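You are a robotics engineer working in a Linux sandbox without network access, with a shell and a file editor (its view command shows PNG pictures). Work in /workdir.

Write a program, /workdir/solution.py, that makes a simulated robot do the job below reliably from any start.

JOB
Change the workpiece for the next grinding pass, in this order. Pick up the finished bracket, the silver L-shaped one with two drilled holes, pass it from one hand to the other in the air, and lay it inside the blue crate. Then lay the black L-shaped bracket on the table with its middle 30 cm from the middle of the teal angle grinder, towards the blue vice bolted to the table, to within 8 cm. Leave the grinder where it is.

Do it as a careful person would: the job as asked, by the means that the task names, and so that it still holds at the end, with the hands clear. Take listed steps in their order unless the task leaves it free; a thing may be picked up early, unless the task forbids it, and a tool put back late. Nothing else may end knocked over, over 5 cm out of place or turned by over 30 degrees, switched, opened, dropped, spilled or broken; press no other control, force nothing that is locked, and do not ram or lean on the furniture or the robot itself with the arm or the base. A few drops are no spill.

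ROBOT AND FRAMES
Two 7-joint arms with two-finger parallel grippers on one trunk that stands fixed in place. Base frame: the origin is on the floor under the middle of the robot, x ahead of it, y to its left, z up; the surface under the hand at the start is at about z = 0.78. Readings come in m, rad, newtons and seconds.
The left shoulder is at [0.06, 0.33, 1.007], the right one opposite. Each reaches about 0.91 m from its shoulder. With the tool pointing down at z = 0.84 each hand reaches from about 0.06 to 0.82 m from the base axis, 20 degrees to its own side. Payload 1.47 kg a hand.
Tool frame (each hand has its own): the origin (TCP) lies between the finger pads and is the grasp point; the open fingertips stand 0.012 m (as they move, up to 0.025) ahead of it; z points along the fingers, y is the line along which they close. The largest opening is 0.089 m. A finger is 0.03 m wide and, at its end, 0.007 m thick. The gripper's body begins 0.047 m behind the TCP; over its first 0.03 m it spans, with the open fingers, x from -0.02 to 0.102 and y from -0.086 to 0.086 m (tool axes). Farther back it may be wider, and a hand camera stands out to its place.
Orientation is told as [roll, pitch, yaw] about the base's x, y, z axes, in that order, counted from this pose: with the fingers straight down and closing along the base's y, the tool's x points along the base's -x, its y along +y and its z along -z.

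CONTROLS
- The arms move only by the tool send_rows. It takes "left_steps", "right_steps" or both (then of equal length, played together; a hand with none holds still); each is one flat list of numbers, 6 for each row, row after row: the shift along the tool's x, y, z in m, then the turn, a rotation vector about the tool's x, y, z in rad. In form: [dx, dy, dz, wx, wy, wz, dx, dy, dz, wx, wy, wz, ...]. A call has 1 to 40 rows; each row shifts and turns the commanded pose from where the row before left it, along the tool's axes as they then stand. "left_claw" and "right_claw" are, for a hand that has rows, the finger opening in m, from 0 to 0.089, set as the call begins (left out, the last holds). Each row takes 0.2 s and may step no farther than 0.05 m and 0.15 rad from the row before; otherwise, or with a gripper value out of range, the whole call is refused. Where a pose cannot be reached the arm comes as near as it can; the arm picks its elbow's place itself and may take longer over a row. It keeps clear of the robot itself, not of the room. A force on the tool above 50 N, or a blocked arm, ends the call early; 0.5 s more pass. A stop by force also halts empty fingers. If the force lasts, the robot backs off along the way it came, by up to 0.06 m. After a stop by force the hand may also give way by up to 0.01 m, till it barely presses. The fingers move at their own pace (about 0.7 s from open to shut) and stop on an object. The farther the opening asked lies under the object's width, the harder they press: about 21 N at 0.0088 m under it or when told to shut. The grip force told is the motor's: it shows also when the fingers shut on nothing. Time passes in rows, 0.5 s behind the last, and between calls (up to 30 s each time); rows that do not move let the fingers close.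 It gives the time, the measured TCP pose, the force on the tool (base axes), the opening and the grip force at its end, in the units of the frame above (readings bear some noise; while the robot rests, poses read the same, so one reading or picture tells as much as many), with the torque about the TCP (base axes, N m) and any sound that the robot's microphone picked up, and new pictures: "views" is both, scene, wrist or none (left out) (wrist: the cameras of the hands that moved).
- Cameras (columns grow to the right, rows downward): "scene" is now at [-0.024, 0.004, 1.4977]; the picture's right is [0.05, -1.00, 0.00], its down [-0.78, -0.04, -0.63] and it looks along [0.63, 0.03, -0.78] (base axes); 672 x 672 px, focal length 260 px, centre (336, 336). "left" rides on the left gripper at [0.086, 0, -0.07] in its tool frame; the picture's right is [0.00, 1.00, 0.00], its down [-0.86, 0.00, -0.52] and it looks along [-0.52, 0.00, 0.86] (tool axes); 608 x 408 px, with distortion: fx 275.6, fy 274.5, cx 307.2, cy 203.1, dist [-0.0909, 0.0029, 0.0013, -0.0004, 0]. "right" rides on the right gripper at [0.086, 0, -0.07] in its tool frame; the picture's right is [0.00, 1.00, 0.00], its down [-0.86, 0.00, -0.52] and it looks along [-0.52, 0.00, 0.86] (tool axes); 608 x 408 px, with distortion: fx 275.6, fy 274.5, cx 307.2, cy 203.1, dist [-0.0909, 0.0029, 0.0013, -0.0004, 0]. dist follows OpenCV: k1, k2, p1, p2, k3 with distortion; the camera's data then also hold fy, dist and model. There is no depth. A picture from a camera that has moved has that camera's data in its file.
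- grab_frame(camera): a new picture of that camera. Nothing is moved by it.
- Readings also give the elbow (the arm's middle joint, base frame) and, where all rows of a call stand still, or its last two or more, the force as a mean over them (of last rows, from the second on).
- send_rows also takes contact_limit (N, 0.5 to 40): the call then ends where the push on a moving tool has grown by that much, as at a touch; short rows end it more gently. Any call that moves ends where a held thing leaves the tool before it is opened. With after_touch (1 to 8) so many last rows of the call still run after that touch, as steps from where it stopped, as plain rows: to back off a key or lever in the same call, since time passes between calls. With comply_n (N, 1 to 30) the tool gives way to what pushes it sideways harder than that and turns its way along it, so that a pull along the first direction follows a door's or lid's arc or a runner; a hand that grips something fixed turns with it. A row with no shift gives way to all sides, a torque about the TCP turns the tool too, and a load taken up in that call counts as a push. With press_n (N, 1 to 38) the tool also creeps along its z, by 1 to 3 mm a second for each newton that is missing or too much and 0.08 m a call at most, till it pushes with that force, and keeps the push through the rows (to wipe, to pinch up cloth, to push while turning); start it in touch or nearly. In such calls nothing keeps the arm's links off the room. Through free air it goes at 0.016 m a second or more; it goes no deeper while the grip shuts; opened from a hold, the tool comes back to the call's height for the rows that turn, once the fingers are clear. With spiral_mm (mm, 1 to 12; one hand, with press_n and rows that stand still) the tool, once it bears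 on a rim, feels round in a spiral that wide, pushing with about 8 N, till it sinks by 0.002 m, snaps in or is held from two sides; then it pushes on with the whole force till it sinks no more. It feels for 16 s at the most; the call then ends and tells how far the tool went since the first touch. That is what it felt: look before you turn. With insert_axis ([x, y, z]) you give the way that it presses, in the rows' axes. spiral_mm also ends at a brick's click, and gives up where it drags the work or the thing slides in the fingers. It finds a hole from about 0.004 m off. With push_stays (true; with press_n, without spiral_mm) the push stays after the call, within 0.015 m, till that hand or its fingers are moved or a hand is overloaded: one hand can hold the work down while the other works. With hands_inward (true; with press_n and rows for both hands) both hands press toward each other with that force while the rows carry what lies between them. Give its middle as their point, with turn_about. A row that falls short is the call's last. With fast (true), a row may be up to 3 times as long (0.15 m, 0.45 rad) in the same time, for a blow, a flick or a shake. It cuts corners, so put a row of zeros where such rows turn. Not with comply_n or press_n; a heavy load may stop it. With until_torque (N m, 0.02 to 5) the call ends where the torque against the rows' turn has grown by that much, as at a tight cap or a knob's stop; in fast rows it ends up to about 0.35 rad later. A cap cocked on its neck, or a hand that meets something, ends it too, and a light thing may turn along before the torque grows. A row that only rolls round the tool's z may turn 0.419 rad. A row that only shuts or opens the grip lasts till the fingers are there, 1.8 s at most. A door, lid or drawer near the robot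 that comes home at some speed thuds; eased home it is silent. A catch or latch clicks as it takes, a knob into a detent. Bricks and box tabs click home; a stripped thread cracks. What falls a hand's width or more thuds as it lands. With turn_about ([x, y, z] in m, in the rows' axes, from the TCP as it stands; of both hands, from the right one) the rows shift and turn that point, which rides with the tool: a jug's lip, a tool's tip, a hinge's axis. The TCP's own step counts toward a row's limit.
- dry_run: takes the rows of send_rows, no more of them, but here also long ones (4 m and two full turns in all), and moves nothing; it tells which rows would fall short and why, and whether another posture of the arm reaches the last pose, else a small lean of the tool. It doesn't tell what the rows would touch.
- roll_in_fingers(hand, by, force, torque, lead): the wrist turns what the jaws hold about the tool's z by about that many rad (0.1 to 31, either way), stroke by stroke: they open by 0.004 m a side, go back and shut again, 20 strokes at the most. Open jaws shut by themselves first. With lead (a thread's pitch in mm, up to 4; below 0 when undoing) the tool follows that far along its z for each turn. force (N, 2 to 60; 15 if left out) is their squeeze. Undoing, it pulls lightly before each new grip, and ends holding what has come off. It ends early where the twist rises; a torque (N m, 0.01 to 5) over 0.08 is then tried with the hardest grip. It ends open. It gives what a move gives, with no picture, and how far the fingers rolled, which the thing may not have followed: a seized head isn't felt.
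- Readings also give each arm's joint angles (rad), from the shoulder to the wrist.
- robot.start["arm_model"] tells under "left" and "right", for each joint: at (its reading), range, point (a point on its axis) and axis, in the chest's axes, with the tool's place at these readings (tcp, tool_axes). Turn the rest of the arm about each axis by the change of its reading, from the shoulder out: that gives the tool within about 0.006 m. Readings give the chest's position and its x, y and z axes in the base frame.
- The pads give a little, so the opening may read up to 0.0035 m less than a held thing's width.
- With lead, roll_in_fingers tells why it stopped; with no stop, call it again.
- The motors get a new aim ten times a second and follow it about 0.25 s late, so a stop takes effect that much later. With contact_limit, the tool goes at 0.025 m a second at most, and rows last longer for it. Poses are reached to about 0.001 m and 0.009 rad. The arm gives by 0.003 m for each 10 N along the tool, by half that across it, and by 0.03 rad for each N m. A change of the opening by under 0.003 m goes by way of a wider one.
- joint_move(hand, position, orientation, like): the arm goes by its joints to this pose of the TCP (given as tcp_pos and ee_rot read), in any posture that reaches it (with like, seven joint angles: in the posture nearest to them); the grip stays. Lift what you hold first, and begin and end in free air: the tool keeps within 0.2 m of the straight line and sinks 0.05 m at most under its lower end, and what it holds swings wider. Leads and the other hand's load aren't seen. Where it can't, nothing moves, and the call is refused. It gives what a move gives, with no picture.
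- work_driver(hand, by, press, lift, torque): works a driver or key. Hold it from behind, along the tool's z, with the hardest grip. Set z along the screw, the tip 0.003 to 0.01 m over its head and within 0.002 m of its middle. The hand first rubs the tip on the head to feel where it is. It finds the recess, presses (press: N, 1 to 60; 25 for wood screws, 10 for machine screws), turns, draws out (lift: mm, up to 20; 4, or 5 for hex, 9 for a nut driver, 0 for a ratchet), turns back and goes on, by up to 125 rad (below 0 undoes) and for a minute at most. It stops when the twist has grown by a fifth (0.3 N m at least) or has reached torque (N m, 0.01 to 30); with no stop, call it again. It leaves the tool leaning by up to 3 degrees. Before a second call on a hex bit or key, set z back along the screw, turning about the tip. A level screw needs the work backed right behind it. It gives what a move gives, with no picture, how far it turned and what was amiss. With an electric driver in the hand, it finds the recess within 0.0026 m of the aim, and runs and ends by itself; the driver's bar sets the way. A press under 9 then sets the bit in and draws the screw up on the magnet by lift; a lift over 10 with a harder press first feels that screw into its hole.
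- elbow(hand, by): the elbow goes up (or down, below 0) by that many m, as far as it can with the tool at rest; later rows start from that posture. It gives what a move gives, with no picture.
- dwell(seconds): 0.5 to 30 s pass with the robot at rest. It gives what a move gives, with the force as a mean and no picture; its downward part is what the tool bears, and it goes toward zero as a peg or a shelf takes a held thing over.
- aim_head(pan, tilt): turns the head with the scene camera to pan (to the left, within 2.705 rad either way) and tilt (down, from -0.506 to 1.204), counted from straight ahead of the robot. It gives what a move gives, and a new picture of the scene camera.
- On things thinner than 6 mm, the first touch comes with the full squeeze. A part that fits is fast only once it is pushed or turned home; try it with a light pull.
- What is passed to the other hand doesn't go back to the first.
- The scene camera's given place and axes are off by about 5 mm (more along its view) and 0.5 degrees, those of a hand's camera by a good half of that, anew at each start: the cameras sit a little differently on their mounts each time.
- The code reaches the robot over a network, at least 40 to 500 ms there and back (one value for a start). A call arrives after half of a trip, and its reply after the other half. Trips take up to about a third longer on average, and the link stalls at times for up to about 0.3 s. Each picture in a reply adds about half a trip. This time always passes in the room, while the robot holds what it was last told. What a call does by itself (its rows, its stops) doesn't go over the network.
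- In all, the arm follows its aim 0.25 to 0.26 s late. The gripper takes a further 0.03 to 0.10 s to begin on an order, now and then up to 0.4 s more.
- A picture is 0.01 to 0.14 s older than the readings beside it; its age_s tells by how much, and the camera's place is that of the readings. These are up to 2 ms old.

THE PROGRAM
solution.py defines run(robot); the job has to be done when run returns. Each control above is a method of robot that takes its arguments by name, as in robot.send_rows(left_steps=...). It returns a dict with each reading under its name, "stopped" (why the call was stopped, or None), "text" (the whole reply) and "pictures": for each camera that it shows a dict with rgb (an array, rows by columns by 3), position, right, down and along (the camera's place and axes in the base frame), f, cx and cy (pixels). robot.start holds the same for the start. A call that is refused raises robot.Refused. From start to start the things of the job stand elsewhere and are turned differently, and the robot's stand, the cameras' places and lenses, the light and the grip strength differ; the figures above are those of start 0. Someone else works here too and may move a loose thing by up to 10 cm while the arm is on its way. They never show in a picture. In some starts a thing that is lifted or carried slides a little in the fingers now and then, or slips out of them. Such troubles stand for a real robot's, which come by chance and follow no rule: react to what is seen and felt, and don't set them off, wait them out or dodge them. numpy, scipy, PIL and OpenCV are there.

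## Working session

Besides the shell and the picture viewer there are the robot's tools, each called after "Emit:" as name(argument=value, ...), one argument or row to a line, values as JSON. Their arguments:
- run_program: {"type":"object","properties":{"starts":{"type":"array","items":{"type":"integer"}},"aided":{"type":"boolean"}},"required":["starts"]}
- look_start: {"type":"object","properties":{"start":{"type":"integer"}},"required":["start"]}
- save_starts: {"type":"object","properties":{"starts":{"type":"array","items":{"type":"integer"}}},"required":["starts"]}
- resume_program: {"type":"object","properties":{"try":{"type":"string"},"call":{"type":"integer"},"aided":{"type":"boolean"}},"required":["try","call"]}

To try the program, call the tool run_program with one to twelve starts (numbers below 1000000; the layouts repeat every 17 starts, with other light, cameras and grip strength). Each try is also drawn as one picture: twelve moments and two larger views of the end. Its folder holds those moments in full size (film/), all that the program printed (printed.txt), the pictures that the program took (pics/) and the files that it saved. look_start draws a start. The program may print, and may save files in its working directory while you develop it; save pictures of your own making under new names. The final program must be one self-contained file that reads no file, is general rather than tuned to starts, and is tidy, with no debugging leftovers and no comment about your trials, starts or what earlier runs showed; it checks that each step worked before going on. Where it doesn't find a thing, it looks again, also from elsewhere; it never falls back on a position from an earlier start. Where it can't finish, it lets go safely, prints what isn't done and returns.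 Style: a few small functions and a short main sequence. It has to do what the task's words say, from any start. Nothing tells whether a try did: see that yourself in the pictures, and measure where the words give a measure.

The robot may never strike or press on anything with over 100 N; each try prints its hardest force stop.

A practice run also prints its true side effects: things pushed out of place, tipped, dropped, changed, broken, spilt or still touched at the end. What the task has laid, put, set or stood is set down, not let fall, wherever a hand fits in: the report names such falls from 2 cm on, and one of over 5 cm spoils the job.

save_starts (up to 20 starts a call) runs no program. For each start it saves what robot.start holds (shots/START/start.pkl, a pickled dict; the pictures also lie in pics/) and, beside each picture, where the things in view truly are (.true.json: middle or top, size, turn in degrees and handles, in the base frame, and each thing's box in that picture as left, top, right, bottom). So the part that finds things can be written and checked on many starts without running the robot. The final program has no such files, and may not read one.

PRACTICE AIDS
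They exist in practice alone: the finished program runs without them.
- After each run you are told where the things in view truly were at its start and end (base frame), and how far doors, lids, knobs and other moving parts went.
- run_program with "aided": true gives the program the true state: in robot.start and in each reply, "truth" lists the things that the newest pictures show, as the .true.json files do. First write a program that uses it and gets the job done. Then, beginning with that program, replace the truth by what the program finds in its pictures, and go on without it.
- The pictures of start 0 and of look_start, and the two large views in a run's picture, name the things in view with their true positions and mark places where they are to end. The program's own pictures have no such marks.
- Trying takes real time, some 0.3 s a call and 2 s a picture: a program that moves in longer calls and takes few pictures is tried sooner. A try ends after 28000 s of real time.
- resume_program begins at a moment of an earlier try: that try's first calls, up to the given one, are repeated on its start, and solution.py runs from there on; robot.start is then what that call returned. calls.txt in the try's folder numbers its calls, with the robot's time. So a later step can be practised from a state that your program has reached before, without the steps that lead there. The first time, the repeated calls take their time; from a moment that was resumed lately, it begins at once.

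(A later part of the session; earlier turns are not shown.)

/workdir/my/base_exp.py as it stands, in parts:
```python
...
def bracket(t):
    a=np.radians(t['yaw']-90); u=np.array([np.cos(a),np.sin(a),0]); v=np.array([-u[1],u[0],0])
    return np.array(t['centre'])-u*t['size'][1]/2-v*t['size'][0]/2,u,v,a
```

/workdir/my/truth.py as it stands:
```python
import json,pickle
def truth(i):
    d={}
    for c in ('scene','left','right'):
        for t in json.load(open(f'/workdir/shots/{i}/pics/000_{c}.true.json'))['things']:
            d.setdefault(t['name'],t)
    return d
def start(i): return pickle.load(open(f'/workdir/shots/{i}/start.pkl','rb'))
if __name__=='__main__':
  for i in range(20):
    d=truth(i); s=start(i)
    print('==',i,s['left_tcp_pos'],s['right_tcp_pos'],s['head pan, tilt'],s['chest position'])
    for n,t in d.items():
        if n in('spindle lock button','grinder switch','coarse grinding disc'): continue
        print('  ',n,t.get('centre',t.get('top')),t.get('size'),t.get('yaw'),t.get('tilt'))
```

View /workdir/my/v.png

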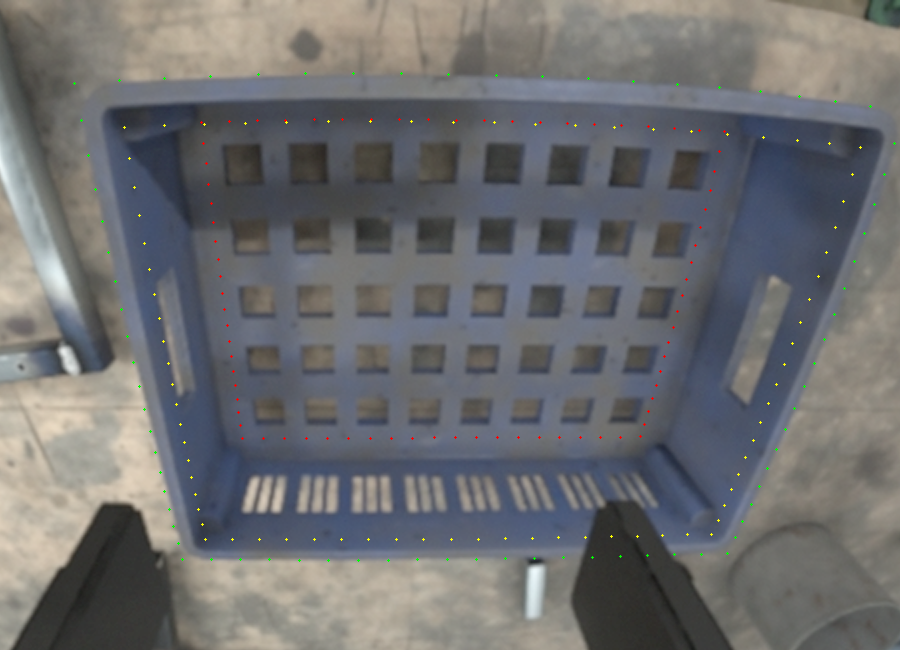

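```bash
cd /workdir; cat > my/p1_geometry.py <<'E'
"""Change the workpiece: silver bracket hand to hand into the crate, black one to the grinder."""
import itertools
from dataclasses import dataclass, replace

import cv2
import numpy as np
from scipy import ndimage, optimize
from scipy.spatial.transform import Rotation

TABLE = 0.78                    # height of the table top
TUBE = 0.025                    # side of the brackets' square tube
LEGS = {"silver": (0.252, 0.194), "black": (0.237, 0.200)}
CRATE = (0.40, 0.30, 0.122)
GRINDER_GAP = 0.30              # from the grinder's middle to the black bracket's

SHOULDER = {"left": np.array([0.06, 0.33, 1.007]), "right": np.array([0.06, -0.33, 1.007])}
ARM, WRIST_OFFSET, HAND_LENGTH = 0.645, 0.076, 0.247
MAX_TWIST = 2.5                 # of the hand, from its camera facing away from the shoulder
WIDE, OPEN, LOOSE = 0.089, 0.055, 0.042
PASS_LEAN = -0.28               # the hands lean apart to hold one leg side by side
PASS_GAP = 0.054                # between the two grasp points


class Trouble(Exception):
    """A step did not work."""


# ---------------------------------------------------------------- geometry

def wrap(angle):
    return (angle + np.pi) % (2 * np.pi) - np.pi


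def frame(x=0.0, y=0.0, z=0.0, yaw=0.0, pitch=0.0, roll=0.0):
    pose = np.eye(4)
    pose[:3, :3] = Rotation.from_euler("ZYX", [yaw, pitch, roll]).as_matrix()
    pose[:3, 3] = x, y, z
    return pose


def apply(pose, points):
    return np.asarray(points) @ pose[:3, :3].T + pose[:3, 3]


def raised(pose, height):
    return frame(z=height) @ pose


def heading(pose):
    """The way that a frame's x axis faces, seen from above."""
    return np.arctan2(pose[1, 0], pose[0, 0])


def tool_pose(point, facing, lean=0.0):
    """Fingers down, camera towards `facing`; with `lean` the fingers point that way too."""
    return frame(*point, yaw=facing, pitch=-lean, roll=np.pi)


@dataclass
class Body:
    """Boxes, each a low and a high corner, in a frame that stands at `pose`."""
    boxes: np.ndarray
    pose: np.ndarray

    def at(self, pose):
        return replace(self, pose=pose)

    def middle(self):
        return apply(self.pose, (self.boxes[:, 0].min(0) + self.boxes[:, 1].max(0)) / 2)

    def points(self):
        grids = [np.meshgrid(*[np.linspace(a, b, 2 + int((b - a) / 0.04)) for a, b in box.T])
                 for box in self.boxes]
        return apply(self.pose, np.vstack([np.stack(g, -1).reshape(-1, 3) for g in grids]))

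    def distance(self, points):
        """Least distance to each set of points (..., n, 3); below zero inside."""
        local = apply(np.linalg.inv(self.pose), points)
        nearest = np.inf
        for low, high in self.boxes:
            out = np.maximum(low - local, local - high)
            gap = np.linalg.norm(np.maximum(out, 0), axis=-1) + np.minimum(out.max(-1), 0)
            nearest = np.minimum(nearest, gap.min(-1))
        return nearest


def body(pose, *spans):
    """A body from boxes given as (x0, x1, y0, y1, z0, z1)."""
    return Body(np.sort(np.reshape(spans, (-1, 3, 2))).transpose(0, 2, 1), pose)


def bracket_body(kind, mirror, pose):
    """Origin at the outer corner, long leg along x, short leg along y times `mirror`."""
    long, short = LEGS[kind]
    return body(pose, (0, long, 0, mirror * TUBE, -TUBE / 2, TUBE / 2),
                (0, TUBE, mirror * TUBE, mirror * short, -TUBE / 2, TUBE / 2))


def crate_body(pose):
    x, y, top = CRATE[0] / 2, CRATE[1] / 2, CRATE[2]
    walls = [(s * x, s * (x - 0.012), -y, y, 0, top) for s in (1, -1)]
    walls += [(-x, x, s * y, s * (y - 0.012), 0, top) for s in (1, -1)]
    posts = [(s * x, s * (x - 0.025), t * y, t * (y - 0.025), 0, top)
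             for s in (1, -1) for t in (1, -1)]
    return body(pose, *walls, *posts)


def grinder_body(pose):
    return body(pose, (-0.15, 0.15, -0.045, 0.045, 0, 0.105), (0.06, 0.185, -0.065, 0.065, 0, 0.04))


def hand_body(pose, opening):
    finger, knuckle = opening / 2, opening / 2 + 0.042
    fingers = [(-0.015, 0.015, s * finger, s * (finger + 0.012), -0.02, 0.025) for s in (1, -1)]
    return body(pose, *fingers, (-0.02, 0.02, -knuckle, knuckle, -0.08, -0.025),
                (0.02, 0.104, -0.022, 0.022, -0.12, -0.047), (-0.045, 0.045, -0.055, 0.055, -0.28, -0.08))


def balance_point(bracket):
    """The centre of mass, in the bracket's own frame."""
    sizes = np.prod(bracket.boxes[:, 1] - bracket.boxes[:, 0], axis=1)
    return np.average(bracket.boxes.mean(1), axis=0, weights=sizes)


def clearance(points, obstacles):
    return np.min([thing.distance(points) for thing in obstacles], axis=0)


def spare_reach(hand, pose):
    """How much farther the arm could stretch with the tool at `pose`."""
    shoulder = apply(np.linalg.inv(pose), SHOULDER[hand])
    return ARM - np.hypot(shoulder[2] + HAND_LENGTH, np.hypot(*shoulder[:2]) - WRIST_OFFSET)


def twist(hand, pose):
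    """About how far the last joint is turned from the middle of its range."""
    out = apply(pose, [0, 0, -HAND_LENGTH]) - SHOULDER[hand]
    return wrap(heading(pose) - np.arctan2(out[1], out[0]))


# ---------------------------------------------------------------- planning

def grip_on(bracket, leg, side, offset, lean):
    """The tool pose on a leg, `offset` from the balance point towards the leg's free end.

    The camera faces that end (side 1) or the corner (side -1)."""
    spot = bracket.boxes[leg].mean(0)
    way = np.sign(spot[leg])
    spot[leg] = balance_point(bracket)[leg] + way * (offset - side * 0.01 * np.sin(lean))
    spot[2] = 0.025 * np.cos(lean) + 0.015 * abs(np.sin(lean)) - TUBE / 2 + 0.002
    return bracket.pose @ tool_pose(spot, leg * np.pi / 2 + (way * side < 0) * np.pi, lean)


def viewpoint(grip):
    """Where the hand looks at a bracket before it goes down to `grip`."""
    return raised(grip, 0.06) @ frame(z=-0.11)

E
cd my; cat > t_plan.py <<'E'
exec(open('p1_geometry.py').read())
from truth import *
def tb(t,kind):
    a=np.radians(t['yaw']-90); L=LEGS[kind]
    return bracket_body(kind,1,frame(*t['centre'],yaw=a)@frame(-L[0]/2,-L[1]/2))
print(tool_pose([0,0,0],np.pi).round(2), tool_pose([0,0,0],0,0.3).round(2))
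for i in range(17):
    T=truth(i); b=tb(T['black steel bracket'],'black'); c=T['finished parts crate']
    crate=crate_body(frame(*c['centre'][:2],TABLE,np.radians(c['yaw'])))
    out=[]
    for hand,leg,side,off,lean in itertools.product(SHOULDER,(0,1),(1,-1),(-0.02,0,0.01,0.02),np.arange(0,1.05,0.1)):
        g=grip_on(b,leg,side,off,lean)
        r=min(spare_reach(hand,p) for p in (g,raised(g,0.05),viewpoint(g)))
        if r<0.015 or abs(twist(hand,g))>MAX_TWIST: continue
        P=hand_body(g,OPEN).points()
        if b.distance(P)<0.008 or crate.distance(P)<0.015: continue
        out.append((round(lean+abs(off)*10,2),hand,leg,side,off,round(lean,2),round(r,3),round(twist(hand,g),2),round(crate.distance(P),3)))
    print(i,[tuple(map(str,o)) for o in sorted(out)[:1]])
b=bracket_body('silver',1,frame(z=0.017)); crate=crate_body(frame())
for side in (1,-1):
    g=grip_on(b,0,side,side*0.024,PASS_LEAN); P=np.vstack([hand_body(g,LOOSE).points(),b.points()])-b.middle()*[1,1,0]
    print('self',b.distance(hand_body(g,OPEN).points()))
    for yaw in np.radians(np.arange(-20,61,10)):
        S=np.array([(x,y,0) for x in np.arange(-.1,.1,.005) for y in np.arange(-.1,.1,.005)])
        d=crate.distance(apply(frame(yaw=yaw),P)[None]+S[:,None]); k=d.argmax()
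        print(side,round(np.degrees(yaw)),S[k].round(3),d[k].round(3))
E
python3 t_plan.py
```

```text
[[-1.  0.  0.  0.]
 [ 0.  1.  0.  0.]
 [ 0.  0. -1.  0.]
 [ 0.  0.  0.  1.]] [[ 0.96 -0.    0.3   0.  ]
 [ 0.   -1.   -0.    0.  ]
 [ 0.3   0.   -0.96  0.  ]
 [ 0.    0.    0.    1.  ]]
0 [('0.3', 'right', '1', '-1', '0', '0.3', '0.028', '-0.63', '0.302')]
1 [('0.0', 'right', '1', '-1', '0', '0.0', '0.057', '-1.45', '0.227')]
2 [('0.0', 'left', '0', '-1', '0', '0.0', '0.044', '1.29', '0.063')]
3 [('0.0', 'left', '0', '-1', '0', '0.0', '0.08', '1.55', '0.028')]
4 [('0.5', 'left', '0', '-1', '0', '0.5', '0.022', '0.38', '0.178')]
5 [('0.0', 'left', '0', '1', '0', '0.0', '0.079', '-0.21', '0.058')]
6 [('0.0', 'left', '0', '-1', '0', '0.0', '0.024', '1.58', '0.092')]
7 [('0.2', 'right', '1', '-1', '0', '0.2', '0.038', '-0.36', '0.258')]
8 [('0.3', 'left', '1', '-1', '0', '0.3', '0.027', '0.12', '0.18')]
9 [('0.3', 'left', '0', '-1', '0', '0.3', '0.029', '0.4', '0.157')]
10 [('0.0', 'left', '1', '-1', '0', '0.0', '0.025', '-0.82', '0.075')]
11 [('0.0', 'right', '1', '-1', '0', '0.0', '0.017', '-1.85', '0.279')]
12 [('0.0', 'left', '0', '-1', '0', '0.0', '0.026', '2.19', '0.087')]
13 [('0.5', 'left', '1', '-1', '0', '0.5', '0.032', '0.36', '0.159')]
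14 [('0.0', 'left', '0', '1', '0', '0.0', '0.042', '-0.6', '0.208')]
15 [('0.0', 'left', '0', '-1', '0', '0.0', '0.033', '1.22', '0.086')]
16 [('0.1', 'left', '0', '1', '0', '0.1', '0.022', '-1.16', '0.212')]
self 0.014999999999999993
1 -20 [-0.03  0.03  0.  ] 0.006
1 -10 [-0.035  0.045  0.   ] 0.008
1 0 [-0.03   0.025  0.   ] 0.016
1 10 [-0.015  0.035  0.   ] 0.022
1 20 [0.    0.045 0.   ] 0.034
1 30 [0.   0.04 0.  ] 0.03
1 40 [0.   0.05 0.  ] 0.029
1 50 [0.    0.055 0.   ] 0.033
1 60 [-0.02  0.04  0.  ] 0.02
self 0.014949743341392603
-1 -20 [0.05 0.03 0.  ] 0.006
-1 -10 [0.045 0.01  0.   ] 0.011
-1 0 [0.035 0.025 0.   ] 0.016
-1 10 [0.02  0.045 0.   ] 0.015
-1 20 [0.005 0.06  0.   ] 0.019
-1 30 [-0.005  0.08   0.   ] 0.023
-1 40 [-0.01   0.095  0.   ] 0.017
-1 50 [0.095 0.095 0.   ] 0.003
-1 60 [-0.1 -0.1  0. ] 0.002
```

```bash
cd /workdir; cat > my/p2_plan.py <<'E'

def strain(hand, poses):
    """What it costs the arm to take these poses; infinite where it cannot."""
    reach = min(spare_reach(hand, pose) for pose in poses)
    turn = max(abs(twist(hand, pose)) for pose in poses)
    if reach < 0.012 or turn > MAX_TWIST:
        return np.inf
    return 12 * max(0, 0.05 - reach) + 0.05 * turn + 0.4 * max(0, turn - 1.6)


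def cramp(room):
    """What it costs to work with this much room; infinite where it is too little."""
    return np.where(room < 0.006, np.inf, 40 * np.maximum(0, 0.035 - room))


def best_grip(bracket, options, obstacles):
    """Of (hand, grip, cost) options, the hand and grip that do best, or None."""
    best, least = None, np.inf
    for hand, grip, cost in sorted(options, key=lambda option: option[2]):
        way_in = [grip, raised(grip, 0.05), viewpoint(grip)]
        cost += strain(hand, way_in) if cost < least else 0
        if cost < least:
            points = np.vstack([hand_body(pose, OPEN).points() for pose in way_in])
            cost += cramp(clearance(points, obstacles))
            if cost < least and bracket.distance(points) > 0.006:
                best, least = (hand, grip), cost
    return best


def lifting_grips(bracket, hands):
    """Grips close enough to the balance point for the bracket to stay level."""
    choices = itertools.product(hands, (0, 1), (1, -1), (-0.02, -0.01, 0, 0.01, 0.02),
                                np.arange(0, 0.95, 0.15))
    return [(hand, grip_on(bracket, leg, side, offset, lean), lean + 10 * abs(offset) + 0.4 * leg)
            for hand, leg, side, offset, lean in choices]


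def passing_grip(bracket, side):
    """One of the two grips, back to back on the long leg, that the hands share."""
    return grip_on(bracket, 0, side, side * (PASS_GAP / 2 + 0.01 * np.sin(PASS_LEAN)), PASS_LEAN)


def best_place(hand, tool, held, spots, obstacles):
    """The tool pose that lays `held` level at one of the (x, y, z, cost) spots, with room."""
    level = frame(yaw=heading(held.pose)) @ np.linalg.inv(held.pose)
    level = frame(*-apply(level, held.middle())) @ level
    points = apply(level, np.vstack([held.points(), hand_body(tool, LOOSE).points()]))
    best, least = None, np.inf
    for turn in np.radians(np.arange(-180, 180, 6)):
        costs = cramp(clearance(apply(frame(yaw=turn), points) + spots[:, None, :3], obstacles))
        costs += spots[:, 3]
        goal = frame(*spots[costs.argmin(), :3], yaw=turn) @ level @ tool
        cost = costs.min() + strain(hand, [goal, raised(goal, 0.16)])
        cost += 0.15 * abs(turn_between(hand, tool, goal))
        if cost < least:
            best, least = goal, cost
    if best is None:
        raise Trouble("there is no room to lay the bracket down")
    return best


def turn_between(hand, start, goal):
    """The turn about the vertical that keeps the last joint within its range."""
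    change = twist(hand, goal) - twist(hand, start)
    return change + wrap(heading(goal) - heading(start) - change)


# ---------------------------------------------------------------- moving

class Arms:
    """The robot with its latest readings."""

    def __init__(self, robot):
        self.robot, self.state = robot, robot.start

    def pose(self, hand):
        roll, pitch, yaw = self.state[hand + "_ee_rot"]
        return frame(*self.state[hand + "_tcp_pos"], yaw, pitch, roll) @ frame(pitch=np.pi)

    def picture(self, camera):
        return self.robot.grab_frame(camera=camera)["pictures"][camera]

    def send(self, hand, rows, opening=None, **options):
        options[hand + "_steps"] = np.ravel(rows).tolist()
        if opening is not None:
            options[hand + "_claw"] = opening
        self.state = self.robot.send_rows(**options)
        return not self.state["stopped"]

    def move(self, hand, *goals, step=0.04, **options):
        """Go through the goals on straight lines; tells whether nothing stopped the hand."""
        path = [self.pose(hand)]
        for goal in goals:
            path += line(hand, path[-1], goal, step)
        steps = [np.linalg.inv(a) @ b for a, b in zip(path, path[1:])]
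        rows = [[*s[:3, 3], *Rotation.from_matrix(s[:3, :3]).as_rotvec()] for s in steps]
        return all(self.send(hand, rows[i:i + 40], **options) for i in range(0, len(rows), 40))

    def feel(self, hand, goal, force):
        """Go slowly to the goal or to a touch; gives the distance that is left."""
        self.move(hand, goal, step=0.01, contact_limit=force)
        return np.linalg.norm((self.pose(hand) - goal)[:3, 3])

    def fingers(self, hand, opening):
        self.send(hand, np.zeros(6), opening)

    def holds(self, hand):
        return TUBE - 0.006 < self.state[hand + "_width"] < 1.45 * TUBE and self.state[hand + "_grip_force"] > 5

    def park(self, hand):
        """Swing the arm out to its side, clear of the head camera's view."""
        side = np.sign(SHOULDER[hand][1])
        goal = tool_pose([0.12, side * 0.72, 1.14], side * 1.1)
        angles = Rotation.from_matrix((goal @ frame(pitch=np.pi))[:3, :3]).as_euler("xyz")
        try:
            self.state = self.robot.joint_move(
                hand=hand, position=goal[:3, 3].tolist(), orientation=angles.tolist(),
                like=[-1.4, -0.25, 0.0, 1.8, 0.0, 1.6, -0.3])
        except self.robot.Refused as e:
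            print("REFUSED", e)
            self.move(hand, goal)


def line(hand, start, goal, step):
    """Poses from start to goal, each near enough to the last for one row."""
    shift, turn = (goal - start)[:3, 3], turn_between(hand, start, goal)
    lean = Rotation.from_matrix(start[:3, :3].T @ (frame(yaw=-turn) @ goal)[:3, :3]).as_rotvec()
    count = int(max(np.linalg.norm(shift) / step, (abs(turn) + np.linalg.norm(lean)) / 0.13)) + 1
    poses = []
    for part in np.arange(1, count + 1) / count:
        pose = frame(*start[:3, 3] + part * shift, yaw=part * turn)
        pose[:3, :3] = pose[:3, :3] @ start[:3, :3] @ Rotation.from_rotvec(part * lean).as_matrix()
        poses.append(pose)
    return poses

E
cat > my/spy.py <<'E'

# ================= development only
import pickle, os, time
class Spy:
    def __init__(s,r):
        s.r=r; s.start=r.start; s.Refused=r.Refused; s.log=[]; s.state=r.start; s.truth={}; s.tag=''; s.note(r.start)
    def note(s,out):
        for t in out.get('truth',[]): s.truth[t['name']]=t
    def __getattr__(s,name):
        def call(**kw):
            out=getattr(s.r,name)(**kw); s.note(out)
            if 'clock' in out: s.state=out
            for c,p in (out.get('pictures') or {}).items():
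                q=dict(p); q['rgb']=cv2.imencode('.png',p['rgb'])[1]
                s.log.append(dict(tag=s.tag,camera=c,picture=q,truth=dict(s.truth),state={k:v for k,v in s.state.items() if k not in('pictures','truth','text','arm_model')}))
            h=kw.get('hand') or ('left' if 'left_steps' in kw else 'right' if 'right_steps' in kw else None)
            if h and 'clock' in out:
                A=Arms(s); A.state=out; P=A.pose(h); rel=''
                for n in ('drilled steel bracket','black steel bracket'):
                    t=s.truth.get(n)
                    if t and A.holds(h) and np.linalg.norm(P[:3,3]-t['centre'])<0.15:
                        rel+=' in hand %s tilt %s'%(np.round(apply(np.linalg.inv(P),t['centre'])*1000),t['tilt'])
                print('  %.1f %s %s %s n%d p%s hd%.0f w%.4f g%.0f fz%.1f j%s%s %s'%(out['clock'],s.tag,name[:5],h[0],len(kw.get(h+'_steps',[]))//6,np.round(P[:3,3],3),np.degrees(heading(P)),out[h+'_width'],out[h+'_grip_force'],out[h+'_wrist_force'][2],np.round(out[h+'_joint angles'],1),rel,(out['stopped'] or '')[:110]),{k:v for k,v in out.items() if k not in s.start and k!='pictures' and 'joints allow' not in k} or '',file=s.f,flush=True)
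            return out
        return call
    def save(s):
        os.makedirs('/workdir/data',exist_ok=True)
        pickle.dump(s.log,open('/workdir/data/'+os.path.basename(os.getcwd())+'.pkl','wb'))
_run=run
def run(robot):
    spy=Spy(robot); spy.f=open('trace.txt','w')
    try: _run(spy)
    finally: spy.save()
E
cat > my/aided_main.py <<'E'
def true_bracket(robot,kind):
    t=robot.truth[{'silver':'drilled','black':'black'}[kind]+' steel bracket']
    a=np.radians(t['yaw']-90); L=LEGS[kind]
    return bracket_body(kind,1,frame(*t['centre'][:2],t['centre'][2]-0.0005,yaw=a)@frame(-L[0]/2,-L[1]/2))

def pick(arms,kind,options,obstacles):
    robot=arms.robot
    for k in range(4):
        b=true_bracket(robot,kind)
        hand,grip=best_grip(b,options(b),obstacles)
        robot.tag='view_'+kind
        v=viewpoint(grip); via=v.copy(); via[:3,3]=0.7*v[:3,3]+0.3*arms.pose(hand)[:3,3]; via[2,3]=max(1.02,via[2,3])
        arms.move(hand,*([via,v] if k==0 else [v]),opening=WIDE); arms.picture(hand); arms.picture('scene')
        if np.abs(true_bracket(robot,kind).pose-b.pose).max()>0.005: print('MOVED at view',kind); continue
        robot.tag='low_'+kind
        arms.move(hand,raised(grip,0.05),step=0.02,opening=OPEN); arms.picture(hand)
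        if np.abs(true_bracket(robot,kind).pose-b.pose).max()>0.005: print('MOVED low',kind); arms.move(hand,v); continue
        arms.feel(hand,grip,6); arms.fingers(hand,0.)
        return hand,b.at(np.linalg.inv(arms.pose(hand))@b.pose)

def lay(arms,hand,goal,up):
    arms.move(hand,raised(goal,up),step=0.03); arms.picture(hand); arms.picture('scene')
    if not arms.holds(hand): raise Trouble('lost on the way')
    arms.feel(hand,raised(goal,-0.002),10); arms.picture(hand)
    arms.fingers(hand,LOOSE); arms.move(hand,raised(goal,0.2),step=0.025)

def run(robot):
    arms=Arms(robot); robot.tag='survey'
    arms.park('right'); arms.park('left')
    robot.aim_head(pan=0.2,tilt=0.9)
    c=robot.truth['finished parts crate']; g=robot.truth['angle grinder']
    crate=crate_body(frame(*c['centre'][:2],TABLE,np.radians(c['yaw'])))
    grinder=grinder_body(frame(*g['centre'][:2],TABLE,np.radians(g['yaw'])))
    obstacles=[crate,grinder]
    try:
        robot.tag='crate'
        arms.move('left',tool_pose([c['centre'][0]+0.0,c['centre'][1],1.15],0.,0.3)); arms.picture('left')
        hand,held=pick(arms,'silver',lambda b:[('right',passing_grip(b,s),0.3*twist('right',passing_grip(b,s))) for s in (1,-1)],obstacles)
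        robot.tag='lift'
        side=1 if held.pose[0,0]>0 else -1
        G=tool_pose([crate.pose[0,3]+0.05,crate.pose[1,3]-0.42,0.93],-np.pi/2,PASS_LEAN)
        arms.move(hand,raised(arms.pose(hand),0.12),G,step=0.02)
        arms.picture(hand); arms.picture('scene')
        if not arms.holds(hand): raise Trouble('lost before pass')
        R=tool_pose(G[:3,3]+[0,PASS_GAP,-0.002],np.pi/2,PASS_LEAN)
        robot.tag='pass'
        arms.move('left',frame(y=0.05,z=0.11)@R,opening=WIDE); arms.picture('left'); arms.picture(hand); arms.picture('scene')
        arms.move('left',frame(y=0.015,z=0.05)@R,opening=OPEN,step=0.02); arms.picture('left')
        print('left over',arms.feel('left',R,5))
        arms.fingers('left',0.); arms.picture('scene'); arms.picture('left')
        arms.fingers('right',OPEN)
        arms.move('right',frame(y=-0.015,z=0.05)@G,frame(y=-0.06,z=0.12)@G,step=0.02); robot.tag='passed'; arms.picture('right'); arms.picture('left'); arms.picture('scene')
        if not arms.holds('left'): raise Trouble('lost after pass')
        b=held.at(G@held.pose)
        S=np.array([(*apply(crate.pose,[x,y,0.017]),np.hypot(x,y)) for x in np.arange(-.08,.081,.01) for y in np.arange(-.09,.091,.01)])
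        t=time.time(); goal=best_place('left',arms.pose('left'),b,S,[crate]); print('plan',time.time()-t)
        robot.tag='tocrate'
        arms.move('left',raised(arms.pose('left'),0.05),step=0.02)
        lay(arms,'left',goal,0.165)
        robot.tag='incrate'; arms.fingers('left',WIDE); arms.picture('left')
    except Trouble as e: print(e)
    robot.tag='after_silver'
    for h in SHOULDER:
        P=arms.pose(h); arms.move(h,raised(P,max(0,1.05-P[2,3])),opening=WIDE); arms.park(h)
    arms.picture('scene')
    try:
        hand,held=pick(arms,'black',lambda b:lifting_grips(b,SHOULDER),obstacles)
        robot.tag='carry_black'
        T=arms.pose(hand); tgt=grinder.pose[:2,3]+0.31*np.array([np.cos(0.977),np.sin(0.977)])
        S=np.array([(tgt[0]+x,tgt[1]+y,TABLE+TUBE/2,20*np.hypot(x,y)) for x in (-.02,0,.02) for y in (-.02,0,.02)])
        goal=best_place(hand,T,held.at(T@held.pose),S,obstacles)
        arms.move(hand,raised(T,0.05),viewpoint(T),step=0.02)
        lay(arms,hand,goal,0.16)
    except Trouble as e: print(e)
    robot.tag='end'
    P=arms.pose(hand); arms.move(hand,raised(P,max(0,1.03-P[2,3])),opening=WIDE); arms.picture(hand); arms.park(hand)
    arms.picture('scene')
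E
cat my/p1_geometry.py my/p2_plan.py my/aided_main.py my/spy.py > solution.py
```

```text
(no output)
```

Emit:
run_program(
  starts=[0],
  aided=true,
)

```text
start 0: the program ran to its end; ended at 114 s after 66 calls; force stops 0; side effects: none; picture: runs/004_start0/film.png
truly, at the start (base frame, m): drilled steel bracket middle [0.385, 0.1, 0.793], turned -83.0 degrees; finished parts crate middle [0.451, 0.48, 0.842], turned -90.0 degrees; black steel bracket middle [0.746, 0.034, 0.793], turned 167.0 degrees; work table top [0.65, 0.05, 0.78], turned -90.0 degrees; spindle lock button middle [0.475, -0.145, 0.87], slid to -0.0 (shut 0.0, open 0.004); grinder switch middle [0.388, -0.116, 0.832], slid to -0.0 (shut 0.0, open 0.01); angle grinder middle [0.373, -0.152, 0.824], turned 9.0 degrees; coarse grinding disc middle [0.493, -0.133, 0.797], turned 9.0 degrees
truly, at the end (base frame, m): drilled steel bracket middle [0.531, 0.475, 0.806], turned 29.0 degrees; finished parts crate middle [0.455, 0.5, 0.842], turned -91.0 degrees; black steel bracket middle [0.548, 0.103, 0.793], turned -115.0 degrees; work table top [0.65, 0.05, 0.78], turned -90.0 degrees
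truly, parts that move: spindle lock button slides from 0 (shut) to 4 (open) mm: -0 at the start, -0 to -0 on the way, -0 at the end; grinder switch slides from 0 (shut) to 10 (open) mm: -0 at the start, -0 to -0 on the way, -0 at the end
left over 0.008768124086713182
plan 5.100849866867065
```

```bash
cd /workdir/runs/004_start0; cat trace.txt | tr -s ' ' | cut -c1-210; ls -la /workdir/data
```

```text
 3.3 survey joint r n0 p[ 0.12 -0.72 1.14] hd-63 w0.0886 g0 fz0.1 j[-1.4 -0.3 -0. 1.8 -0. 1.6 -0.3] 
 6.8 survey joint l n0 p[0.12 0.72 1.14] hd63 w0.0890 g0 fz0.0 j[-1.4 -0.3 -0. 1.8 -0. 1.6 -0.3] 
 11.5 crate send_ l n11 p[0.45 0.48 1.148] hd0 w0.0890 g0 fz0.0 j[-0.9 -0.4 0.4 2. 0.3 1.3 -0.6] 
 20.3 view_silver send_ r n40 p[0.329 0.047 0.999] hd-173 w0.0886 g0 fz-0.6 j[-0.1 -0.3 1. 2.2 0.1 0.9 -2.4] 
 21.7 view_silver send_ r n4 p[0.368 0.182 0.977] hd-173 w0.0886 g0 fz0.3 j[ 0.3 0.5 1.1 1.6 -0.8 1.2 -1.7] 
 23.7 low_silver send_ r n6 p[0.392 0.186 0.859] hd-173 w0.0550 g0 fz-0.5 j[ 0.4 0.7 0.9 1.7 -0.9 1. -1.6] 
 26.3 low_silver send_ r n5 p[0.392 0.187 0.811] hd-173 w0.0550 g0 fz0.0 j[ 0.4 0.8 0.8 1.7 -1. 0.9 -1.6] 
 27.4 low_silver send_ r n1 p[0.392 0.186 0.811] hd-173 w0.0254 g21 fz-0.4 j[ 0.4 0.8 0.8 1.7 -1. 0.9 -1.6] in hand [ 21. -84. 13.] tilt 1 {'left_mean force': [0.01, -0.01, -0.09], 'right_mean force': [0.03, -0
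 36.0 lift send_ r n40 p[0.486 0.078 0.93 ] hd-53 w0.0254 g21 fz-6.8 j[0.4 0.5 0.4 1.6 0.1 1.1 1.6] in hand [ 22. -85. 15.] tilt 2 
 37.7 lift send_ r n5 p[0.501 0.062 0.93 ] hd-89 w0.0254 g21 fz-6.1 j[0.4 0.3 0.3 1.8 0.2 0.9 2.1] in hand [ 22. -85. 16.] tilt 2 
 42.6 pass send_ l n17 p[0.5 0.164 1.039] hd90 w0.0890 g0 fz-0.5 j[-1.1 -0.3 1.2 2. 0.6 1.3 1.5] 
 44.3 pass send_ l n4 p[0.504 0.128 0.977] hd90 w0.0549 g0 fz0.6 j[-1.3 -0.3 1.5 2. 0.6 1.1 1.5] 
 47.1 pass send_ l n6 p[0.5 0.117 0.936] hd90 w0.0549 g0 fz0.7 j[-1.4 -0.3 1.6 2.1 0.7 1. 1.5] stopped in row 6 (left hand): the force on the tool changed by as much as was asked (hand on the other arm); t {'st
 48.3 pass send_ l n1 p[0.501 0.117 0.936] hd90 w0.0254 g21 fz-0.1 j[-1.4 -0.3 1.6 2.1 0.7 1. 1.5] in hand [-63. 85. 49.] tilt 2 {'left_mean force': [0.42, 1.95, 0.08], 'right_mean force': [-0.24, -2.26, -5.83]
 49.5 pass send_ r n1 p[0.502 0.06 0.928] hd-89 w0.0550 g0 fz-3.0 j[0.4 0.3 0.3 1.8 0.2 0.8 2.1] {'left_mean force': [0.99, 3.46, 0.34], 'right_mean force': [-0.7, -3.41, -3.72]}
 51.6 pass send_ r n8 p[0.502 0.002 1.051] hd-90 w0.0550 g0 fz0.7 j[0.3 0.1 0.2 1.7 0.2 1.2 2.1] 
 58.6 tocrate send_ l n3 p[0.5 0.116 0.986] hd90 w0.0254 g21 fz-6.1 j[-1.2 -0.3 1.5 2. 0.6 1.2 1.6] in hand [-64. 84. 50.] tilt 2 
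 62.0 tocrate send_ l n14 p[0.418 0.501 0.983] hd120 w0.0254 g21 fz-4.0 j[-1.3 -0.3 0.7 2.2 0.5 1.2 1.2] in hand [-13. 82. 102.] tilt 46 
 68.8 tocrate send_ l n17 p[0.42 0.5 0.844] hd120 w0.0246 g21 fz-1.3 j[-1.3 -0. 0.7 2.5 0.4 0.8 1.2] in hand [-64. 84. 57.] tilt 1 stopped in row 16 (left hand): the force on the tool changed by as much as was 
 70.6 tocrate send_ l n1 p[0.419 0.5 0.844] hd120 w0.0416 g0 fz-0.9 j[-1.3 -0. 0.7 2.5 0.4 0.8 1.2] {'left_mean force': [0.03, -0.13, -0.3], 'right_mean force': [0.12, -0.07, -0.19]}
 72.8 tocrate send_ l n8 p[0.419 0.5 1.021] hd120 w0.0416 g0 fz-0.4 j[-1.3 -0.3 0.6 2.2 0.5 1.3 1.2] 
 73.9 incrate send_ l n1 p[0.42 0.5 1.021] hd120 w0.0888 g0 fz0.4 j[-1.3 -0.3 0.6 2.2 0.5 1.3 1.2] {'left_mean force': [-0.24, -0.06, -0.01], 'right_mean force': [-0.1, 0.17, -0.18]}
 74.8 after_silver send_ l n1 p[0.42 0.501 1.051] hd120 w0.0883 g0 fz0.8 j[-1.3 -0.3 0.6 2.1 0.5 1.4 1.3] 
 77.3 after_silver joint l n0 p[0.119 0.72 1.14 ] hd63 w0.0888 g0 fz-0.4 j[-1.4 -0.3 -0. 1.8 -0. 1.6 -0.3] 
 78.5 after_silver send_ r n1 p[0.503 0.002 1.052] hd-90 w0.0890 g0 fz0.0 j[0.3 0.1 0.2 1.7 0.2 1.2 2.1] {'left_mean force': [0.07, -0.01, 0.24], 'right_mean force': [0.23, 0.13, 0.02]}
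 81.9 after_silver joint r n0 p[ 0.12 -0.72 1.14] hd-63 w0.0890 g0 fz-0.5 j[-1.4 -0.3 -0. 1.8 -0. 1.6 -0.3] 
 87.2 view_black send_ r n23 p[ 0.714 -0.067 0.969] hd-13 w0.0890 g0 fz0.5 j[-2. -0.9 2.1 1.4 0.6 0.9 0.4] 
 89.2 low_black send_ r n6 p[ 0.763 -0.079 0.86 ] hd-13 w0.0547 g0 fz0.0 j[-2.2 -1.1 2.2 1.2 0.7 0.8 0.3] 
 91.8 low_black send_ r n5 p[ 0.762 -0.078 0.814] hd-13 w0.0547 g0 fz0.0 j[-2.2 -1.1 2.2 1.2 0.7 0.7 0.3] 
 92.9 low_black send_ r n1 p[ 0.762 -0.078 0.814] hd-13 w0.0247 g21 fz1.5 j[-2.2 -1.1 2.2 1.2 0.7 0.7 0.3] in hand [ -46. -104. 1.] tilt 1 {'left_mean force': [-0.06, 0.0, -0.16], 'right_mean force': [0.04, 0.2
 95.6 carry_black send_ r n9 p[ 0.714 -0.067 0.972] hd-13 w0.0249 g21 fz-5.3 j[-2. -0.9 2.1 1.3 0.6 0.9 0.4] in hand [ -48. -104. 6.] tilt 2 
 98.5 carry_black send_ r n11 p[0.658 0.097 0.975] hd65 w0.0249 g21 fz-5.9 j[-2.2 -0.7 2.6 1.2 0.7 1. -0.9] in hand [ -49. -105. 9.] tilt 2 
 106.0 carry_black send_ r n17 p[0.66 0.096 0.822] hd65 w0.0249 g22 fz-4.2 j[-2.2 -0.9 2.7 1.3 0.9 0.8 -1.1] in hand [ -49. -104. 9.] tilt 1 stopped in row 17 (right hand): the force on the tool changed by as m
 107.2 carry_black send_ r n1 p[0.659 0.096 0.822] hd65 w0.0415 g0 fz0.1 j[-2.2 -0.9 2.6 1.3 0.9 0.8 -1.1] {'left_mean force': [-0.13, -0.33, 0.15], 'right_mean force': [-0.23, -0.11, -1.06]}
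 109.4 carry_black send_ r n8 p[0.659 0.097 1.015] hd65 w0.0415 g0 fz-0.2 j[-2.2 -0.8 2.5 1.1 0.8 1.1 -0.9] 
 110.7 end send_ r n1 p[0.659 0.097 1.03 ] hd65 w0.0887 g0 fz-0.5 j[-2.2 -0.8 2.5 1. 0.8 1.2 -0.9] 
 114.4 end joint r n0 p[ 0.119 -0.72 1.14 ] hd-63 w0.0887 g0 fz-0.2 j[-1.4 -0.3 -0. 1.8 -0. 1.6 -0.3] 
total 13576
drwxr-xr-x 2 agent agent     4096 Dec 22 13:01 .
drwxr-xr-x 8 agent agent     4096 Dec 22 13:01 ..
-rw-r--r-- 1 agent agent 13892034 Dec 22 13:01 004_start0.pkl
```

View /workdir/runs/004_start0/film.png

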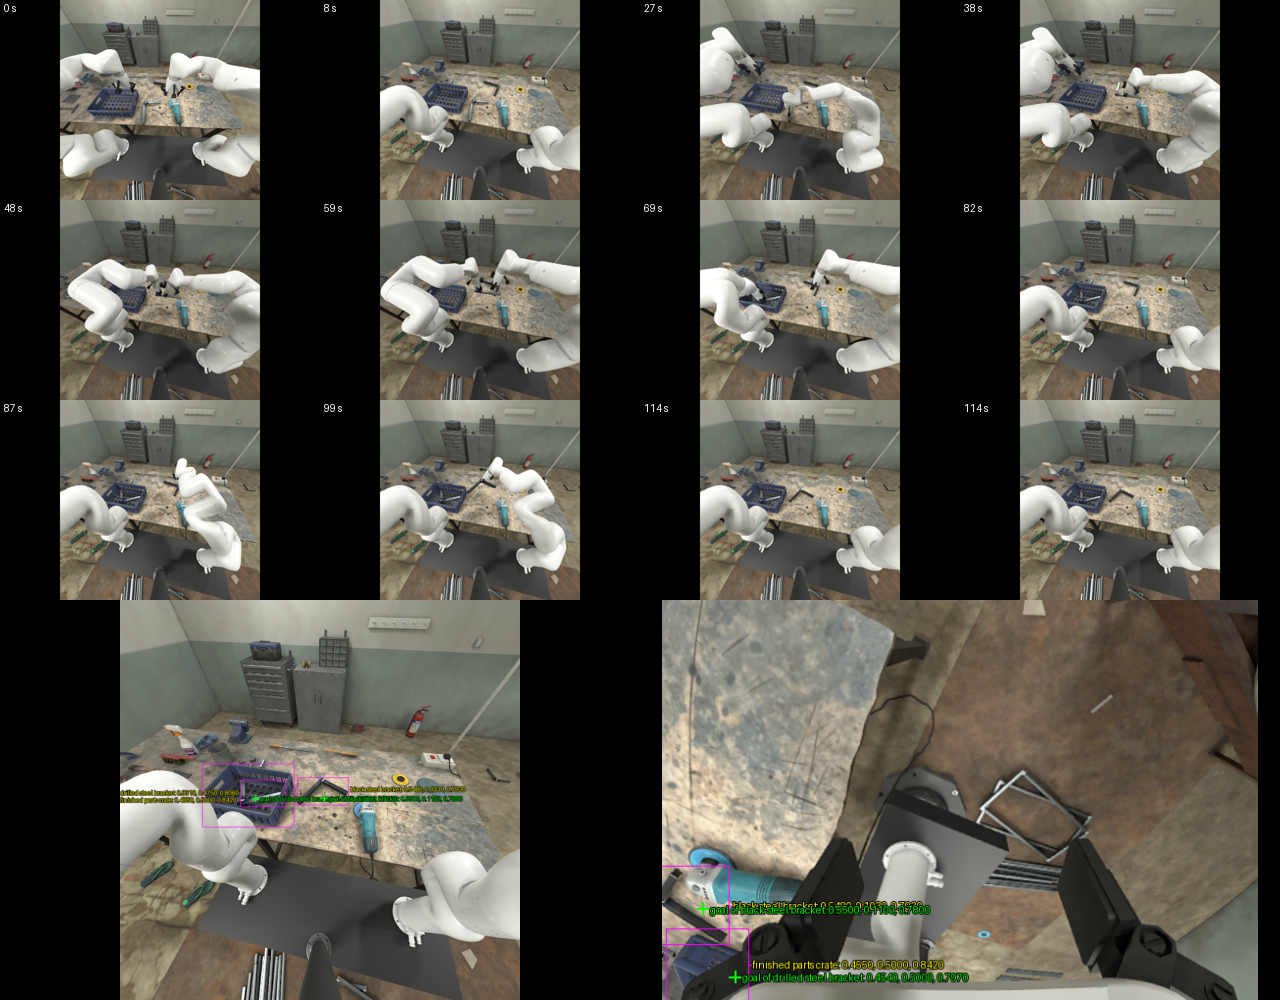

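```bash
cd /workdir; grep -h "other arm" runs/004_start0/trace.txt | cut -c180-600; python3 - <<'E'
import re
p=open('my/p1_geometry.py').read()
p=p.replace('''PASS_LEAN = -0.28               # the hands lean apart to hold one leg side by side
PASS_GAP = 0.054                # between the two grasp points
''','''PASS_GAP = 0.037                # between the two hands' grasp points on the long leg
''')
open('my/p1_geometry.py','w').write(p)
p=open('my/p2_plan.py').read()
p=p[:p.index('def passing_grip')]+p[p.index('def best_place'):]
a=p.index('    def park(');b=p.index('def line(')
p=p[:a]+'''    def swing(self, hand, goal):
        """Take the empty hand through free air to `goal`, arriving with the elbow up."""
        sign = np.sign(self.robot.start["arm_model"][hand]["axis"][0][2])
        turn = twist(hand, goal)
        angles = Rotation.from_matrix((goal @ frame(pitch=np.pi))[:3, :3]).as_euler("xyz")
        try:
            self.state = self.robot.joint_move(
                hand=hand, position=goal[:3, 3].tolist(), orientation=angles.tolist(),
                like=[sign * wrap(heading(goal) - turn), 0.1, 0.0, 1.6, 0.0, 1.5, -sign * turn])
        except self.robot.Refused as e:
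            print("REFUSED", e)
            self.move(hand, goal)

    def park(self, hand):
        """Swing the arm out to its side, clear of the head camera's view."""
        side = np.sign(SHOULDER[hand][1])
        self.swing(hand, tool_pose([0.10, side * 0.76, 1.14], side * 1.1))


'''+p[b:]
p=p.replace("np.arange(-180, 180, 6)","np.arange(-180, 180, 10)")
open('my/p2_plan.py','w').write(p)
p=open('my/spy.py').read()
p=p.replace("and 'joints allow' not in k}","and 'joints allow' not in k and 'mean' not in k and k!='truth'}").replace("(out['stopped'] or '')[:110]","(out['stopped'] or '').replace('the force on the tool changed by as much as was asked','touch').split('; the comm')[0][:150]")
open('my/spy.py','w').write(p)
p=open('my/aided_main.py').read()
p=p.replace('''via=v.copy(); via[:3,3]=0.7*v[:3,3]+0.3*arms.pose(hand)[:3,3]; via[2,3]=max(1.02,via[2,3])
        arms.move(hand,*([via,v] if k==0 else [v]),opening=WIDE)''','''arms.swing(hand,v@frame(z=-0.05))
        arms.move(hand,v,opening=WIDE)''')
a=p.index("        robot.tag='crate'");b=p.index("        S=np.array([(*apply(crate")
p=p[:a]+'''        robot.tag='crate'
        arms.swing('left',tool_pose([c['centre'][0]+0.0,c['centre'][1],1.15],0.,0.3)); arms.picture('left')
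        hand,held=pick(arms,'silver',lambda b:[('right',grip_on(b,0,s,-PASS_GAP/2,0),abs(heading(grip_on(b,0,s,0,0)))) for s in (1,-1)],obstacles)
        robot.tag='lift'
        side=1 if held.pose[0,0]>0 else -1
        G0=tool_pose([crate.pose[0,3]+0.05,crate.pose[1,3]-0.38,1.04],0.)
        G=G0@frame(roll=np.pi/2)
        arms.move(hand,raised(arms.pose(hand),0.06),step=0.02); arms.picture(hand); arms.picture('scene')
        if not arms.holds(hand): raise Trouble('lost in lift')
        arms.move(hand,raised(arms.pose(hand),0.08),raised(G0,-0.04),G,step=0.03)
        arms.picture(hand); arms.picture('scene')
        if not arms.holds(hand): raise Trouble('lost before pass')
        R=G@frame(x=side*PASS_GAP,z=0.024,roll=np.pi)
        robot.tag='pass'
        arms.move('left',R@frame(z=-0.13),opening=WIDE); arms.picture('left'); arms.picture(hand); arms.picture('scene')
        arms.move('left',R@frame(z=-0.05),opening=OPEN,step=0.02); arms.picture('left')
        print('left over',arms.feel('left',R,5))
        arms.fingers('left',0.); arms.picture('scene'); arms.picture('left')
        arms.fingers('right',OPEN)
        held=held.at(np.linalg.inv(arms.pose('left'))@G@held.pose)
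        arms.move('right',G@frame(z=-0.06),step=0.02); arms.move('right',frame(y=-0.3,z=0.03)@G@frame(roll=-0.8)); robot.tag='passed'; arms.picture('right'); arms.picture('left'); arms.picture('scene')
        if not arms.holds('left'): raise Trouble('lost after pass')
        arms.move('left',raised(R,-0.04)@frame(roll=np.pi/2)); arms.picture('left'); arms.picture('scene')
        if not arms.holds('left'): raise Trouble('lost after roll')
        b=bracket_body('silver',-1,arms.pose('left')@held.pose@frame(roll=np.pi))
'''+p[b:]
p=p.replace("        arms.move('left',raised(arms.pose('left'),0.05),step=0.02)\n","").replace("[x,y,0.017]","[x,y,0.02]").replace("goal,0.165","goal,0.18")
open('my/aided_main.py','w').write(p)
E
cat my/p1_geometry.py my/p2_plan.py my/aided_main.py my/spy.py > solution.py
```

```text
as asked (hand on the other arm); t {'stopped in row 6 (left hand)': "the force on the tool changed by as much as was asked (hand on the other arm); the commanded pose now lies on the row's line, as far along as the tool got"}
```

Emit:
run_program(
  starts=[0],
  aided=true,
)

```text
start 0: the program ran to its end; ended at 109 s after 72 calls; force stops 0; side effects: none; picture: runs/005_start0/film.png
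truly, at the start (base frame, m): drilled steel bracket middle [0.385, 0.1, 0.793], turned -83.0 degrees; finished parts crate middle [0.451, 0.48, 0.842], turned -90.0 degrees; black steel bracket middle [0.746, 0.034, 0.793], turned 167.0 degrees; work table top [0.65, 0.05, 0.78], turned -90.0 degrees; spindle lock button middle [0.475, -0.145, 0.87], slid to -0.0 (shut 0.0, open 0.004); grinder switch middle [0.388, -0.116, 0.832], slid to -0.0 (shut 0.0, open 0.01); angle grinder middle [0.373, -0.152, 0.824], turned 9.0 degrees; coarse grinding disc middle [0.493, -0.133, 0.797], turned 9.0 degrees
truly, at the end (base frame, m): drilled steel bracket middle [0.399, 0.48, 0.808], turned 160.0 degrees; finished parts crate middle [0.455, 0.481, 0.842], turned -90.0 degrees; black steel bracket middle [0.544, 0.104, 0.793], turned -163.0 degrees; work table top [0.65, 0.05, 0.78], turned -90.0 degrees
truly, parts that move: spindle lock button slides from 0 (shut) to 4 (open) mm: -0 at the start, -0 to -0 on the way, -0 at the end; grinder switch slides from 0 (shut) to 10 (open) mm: -0 at the start, -0 to -0 on the way, -0 at the end
left over 0.0014798648586948771
plan 3.338103771209717
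```

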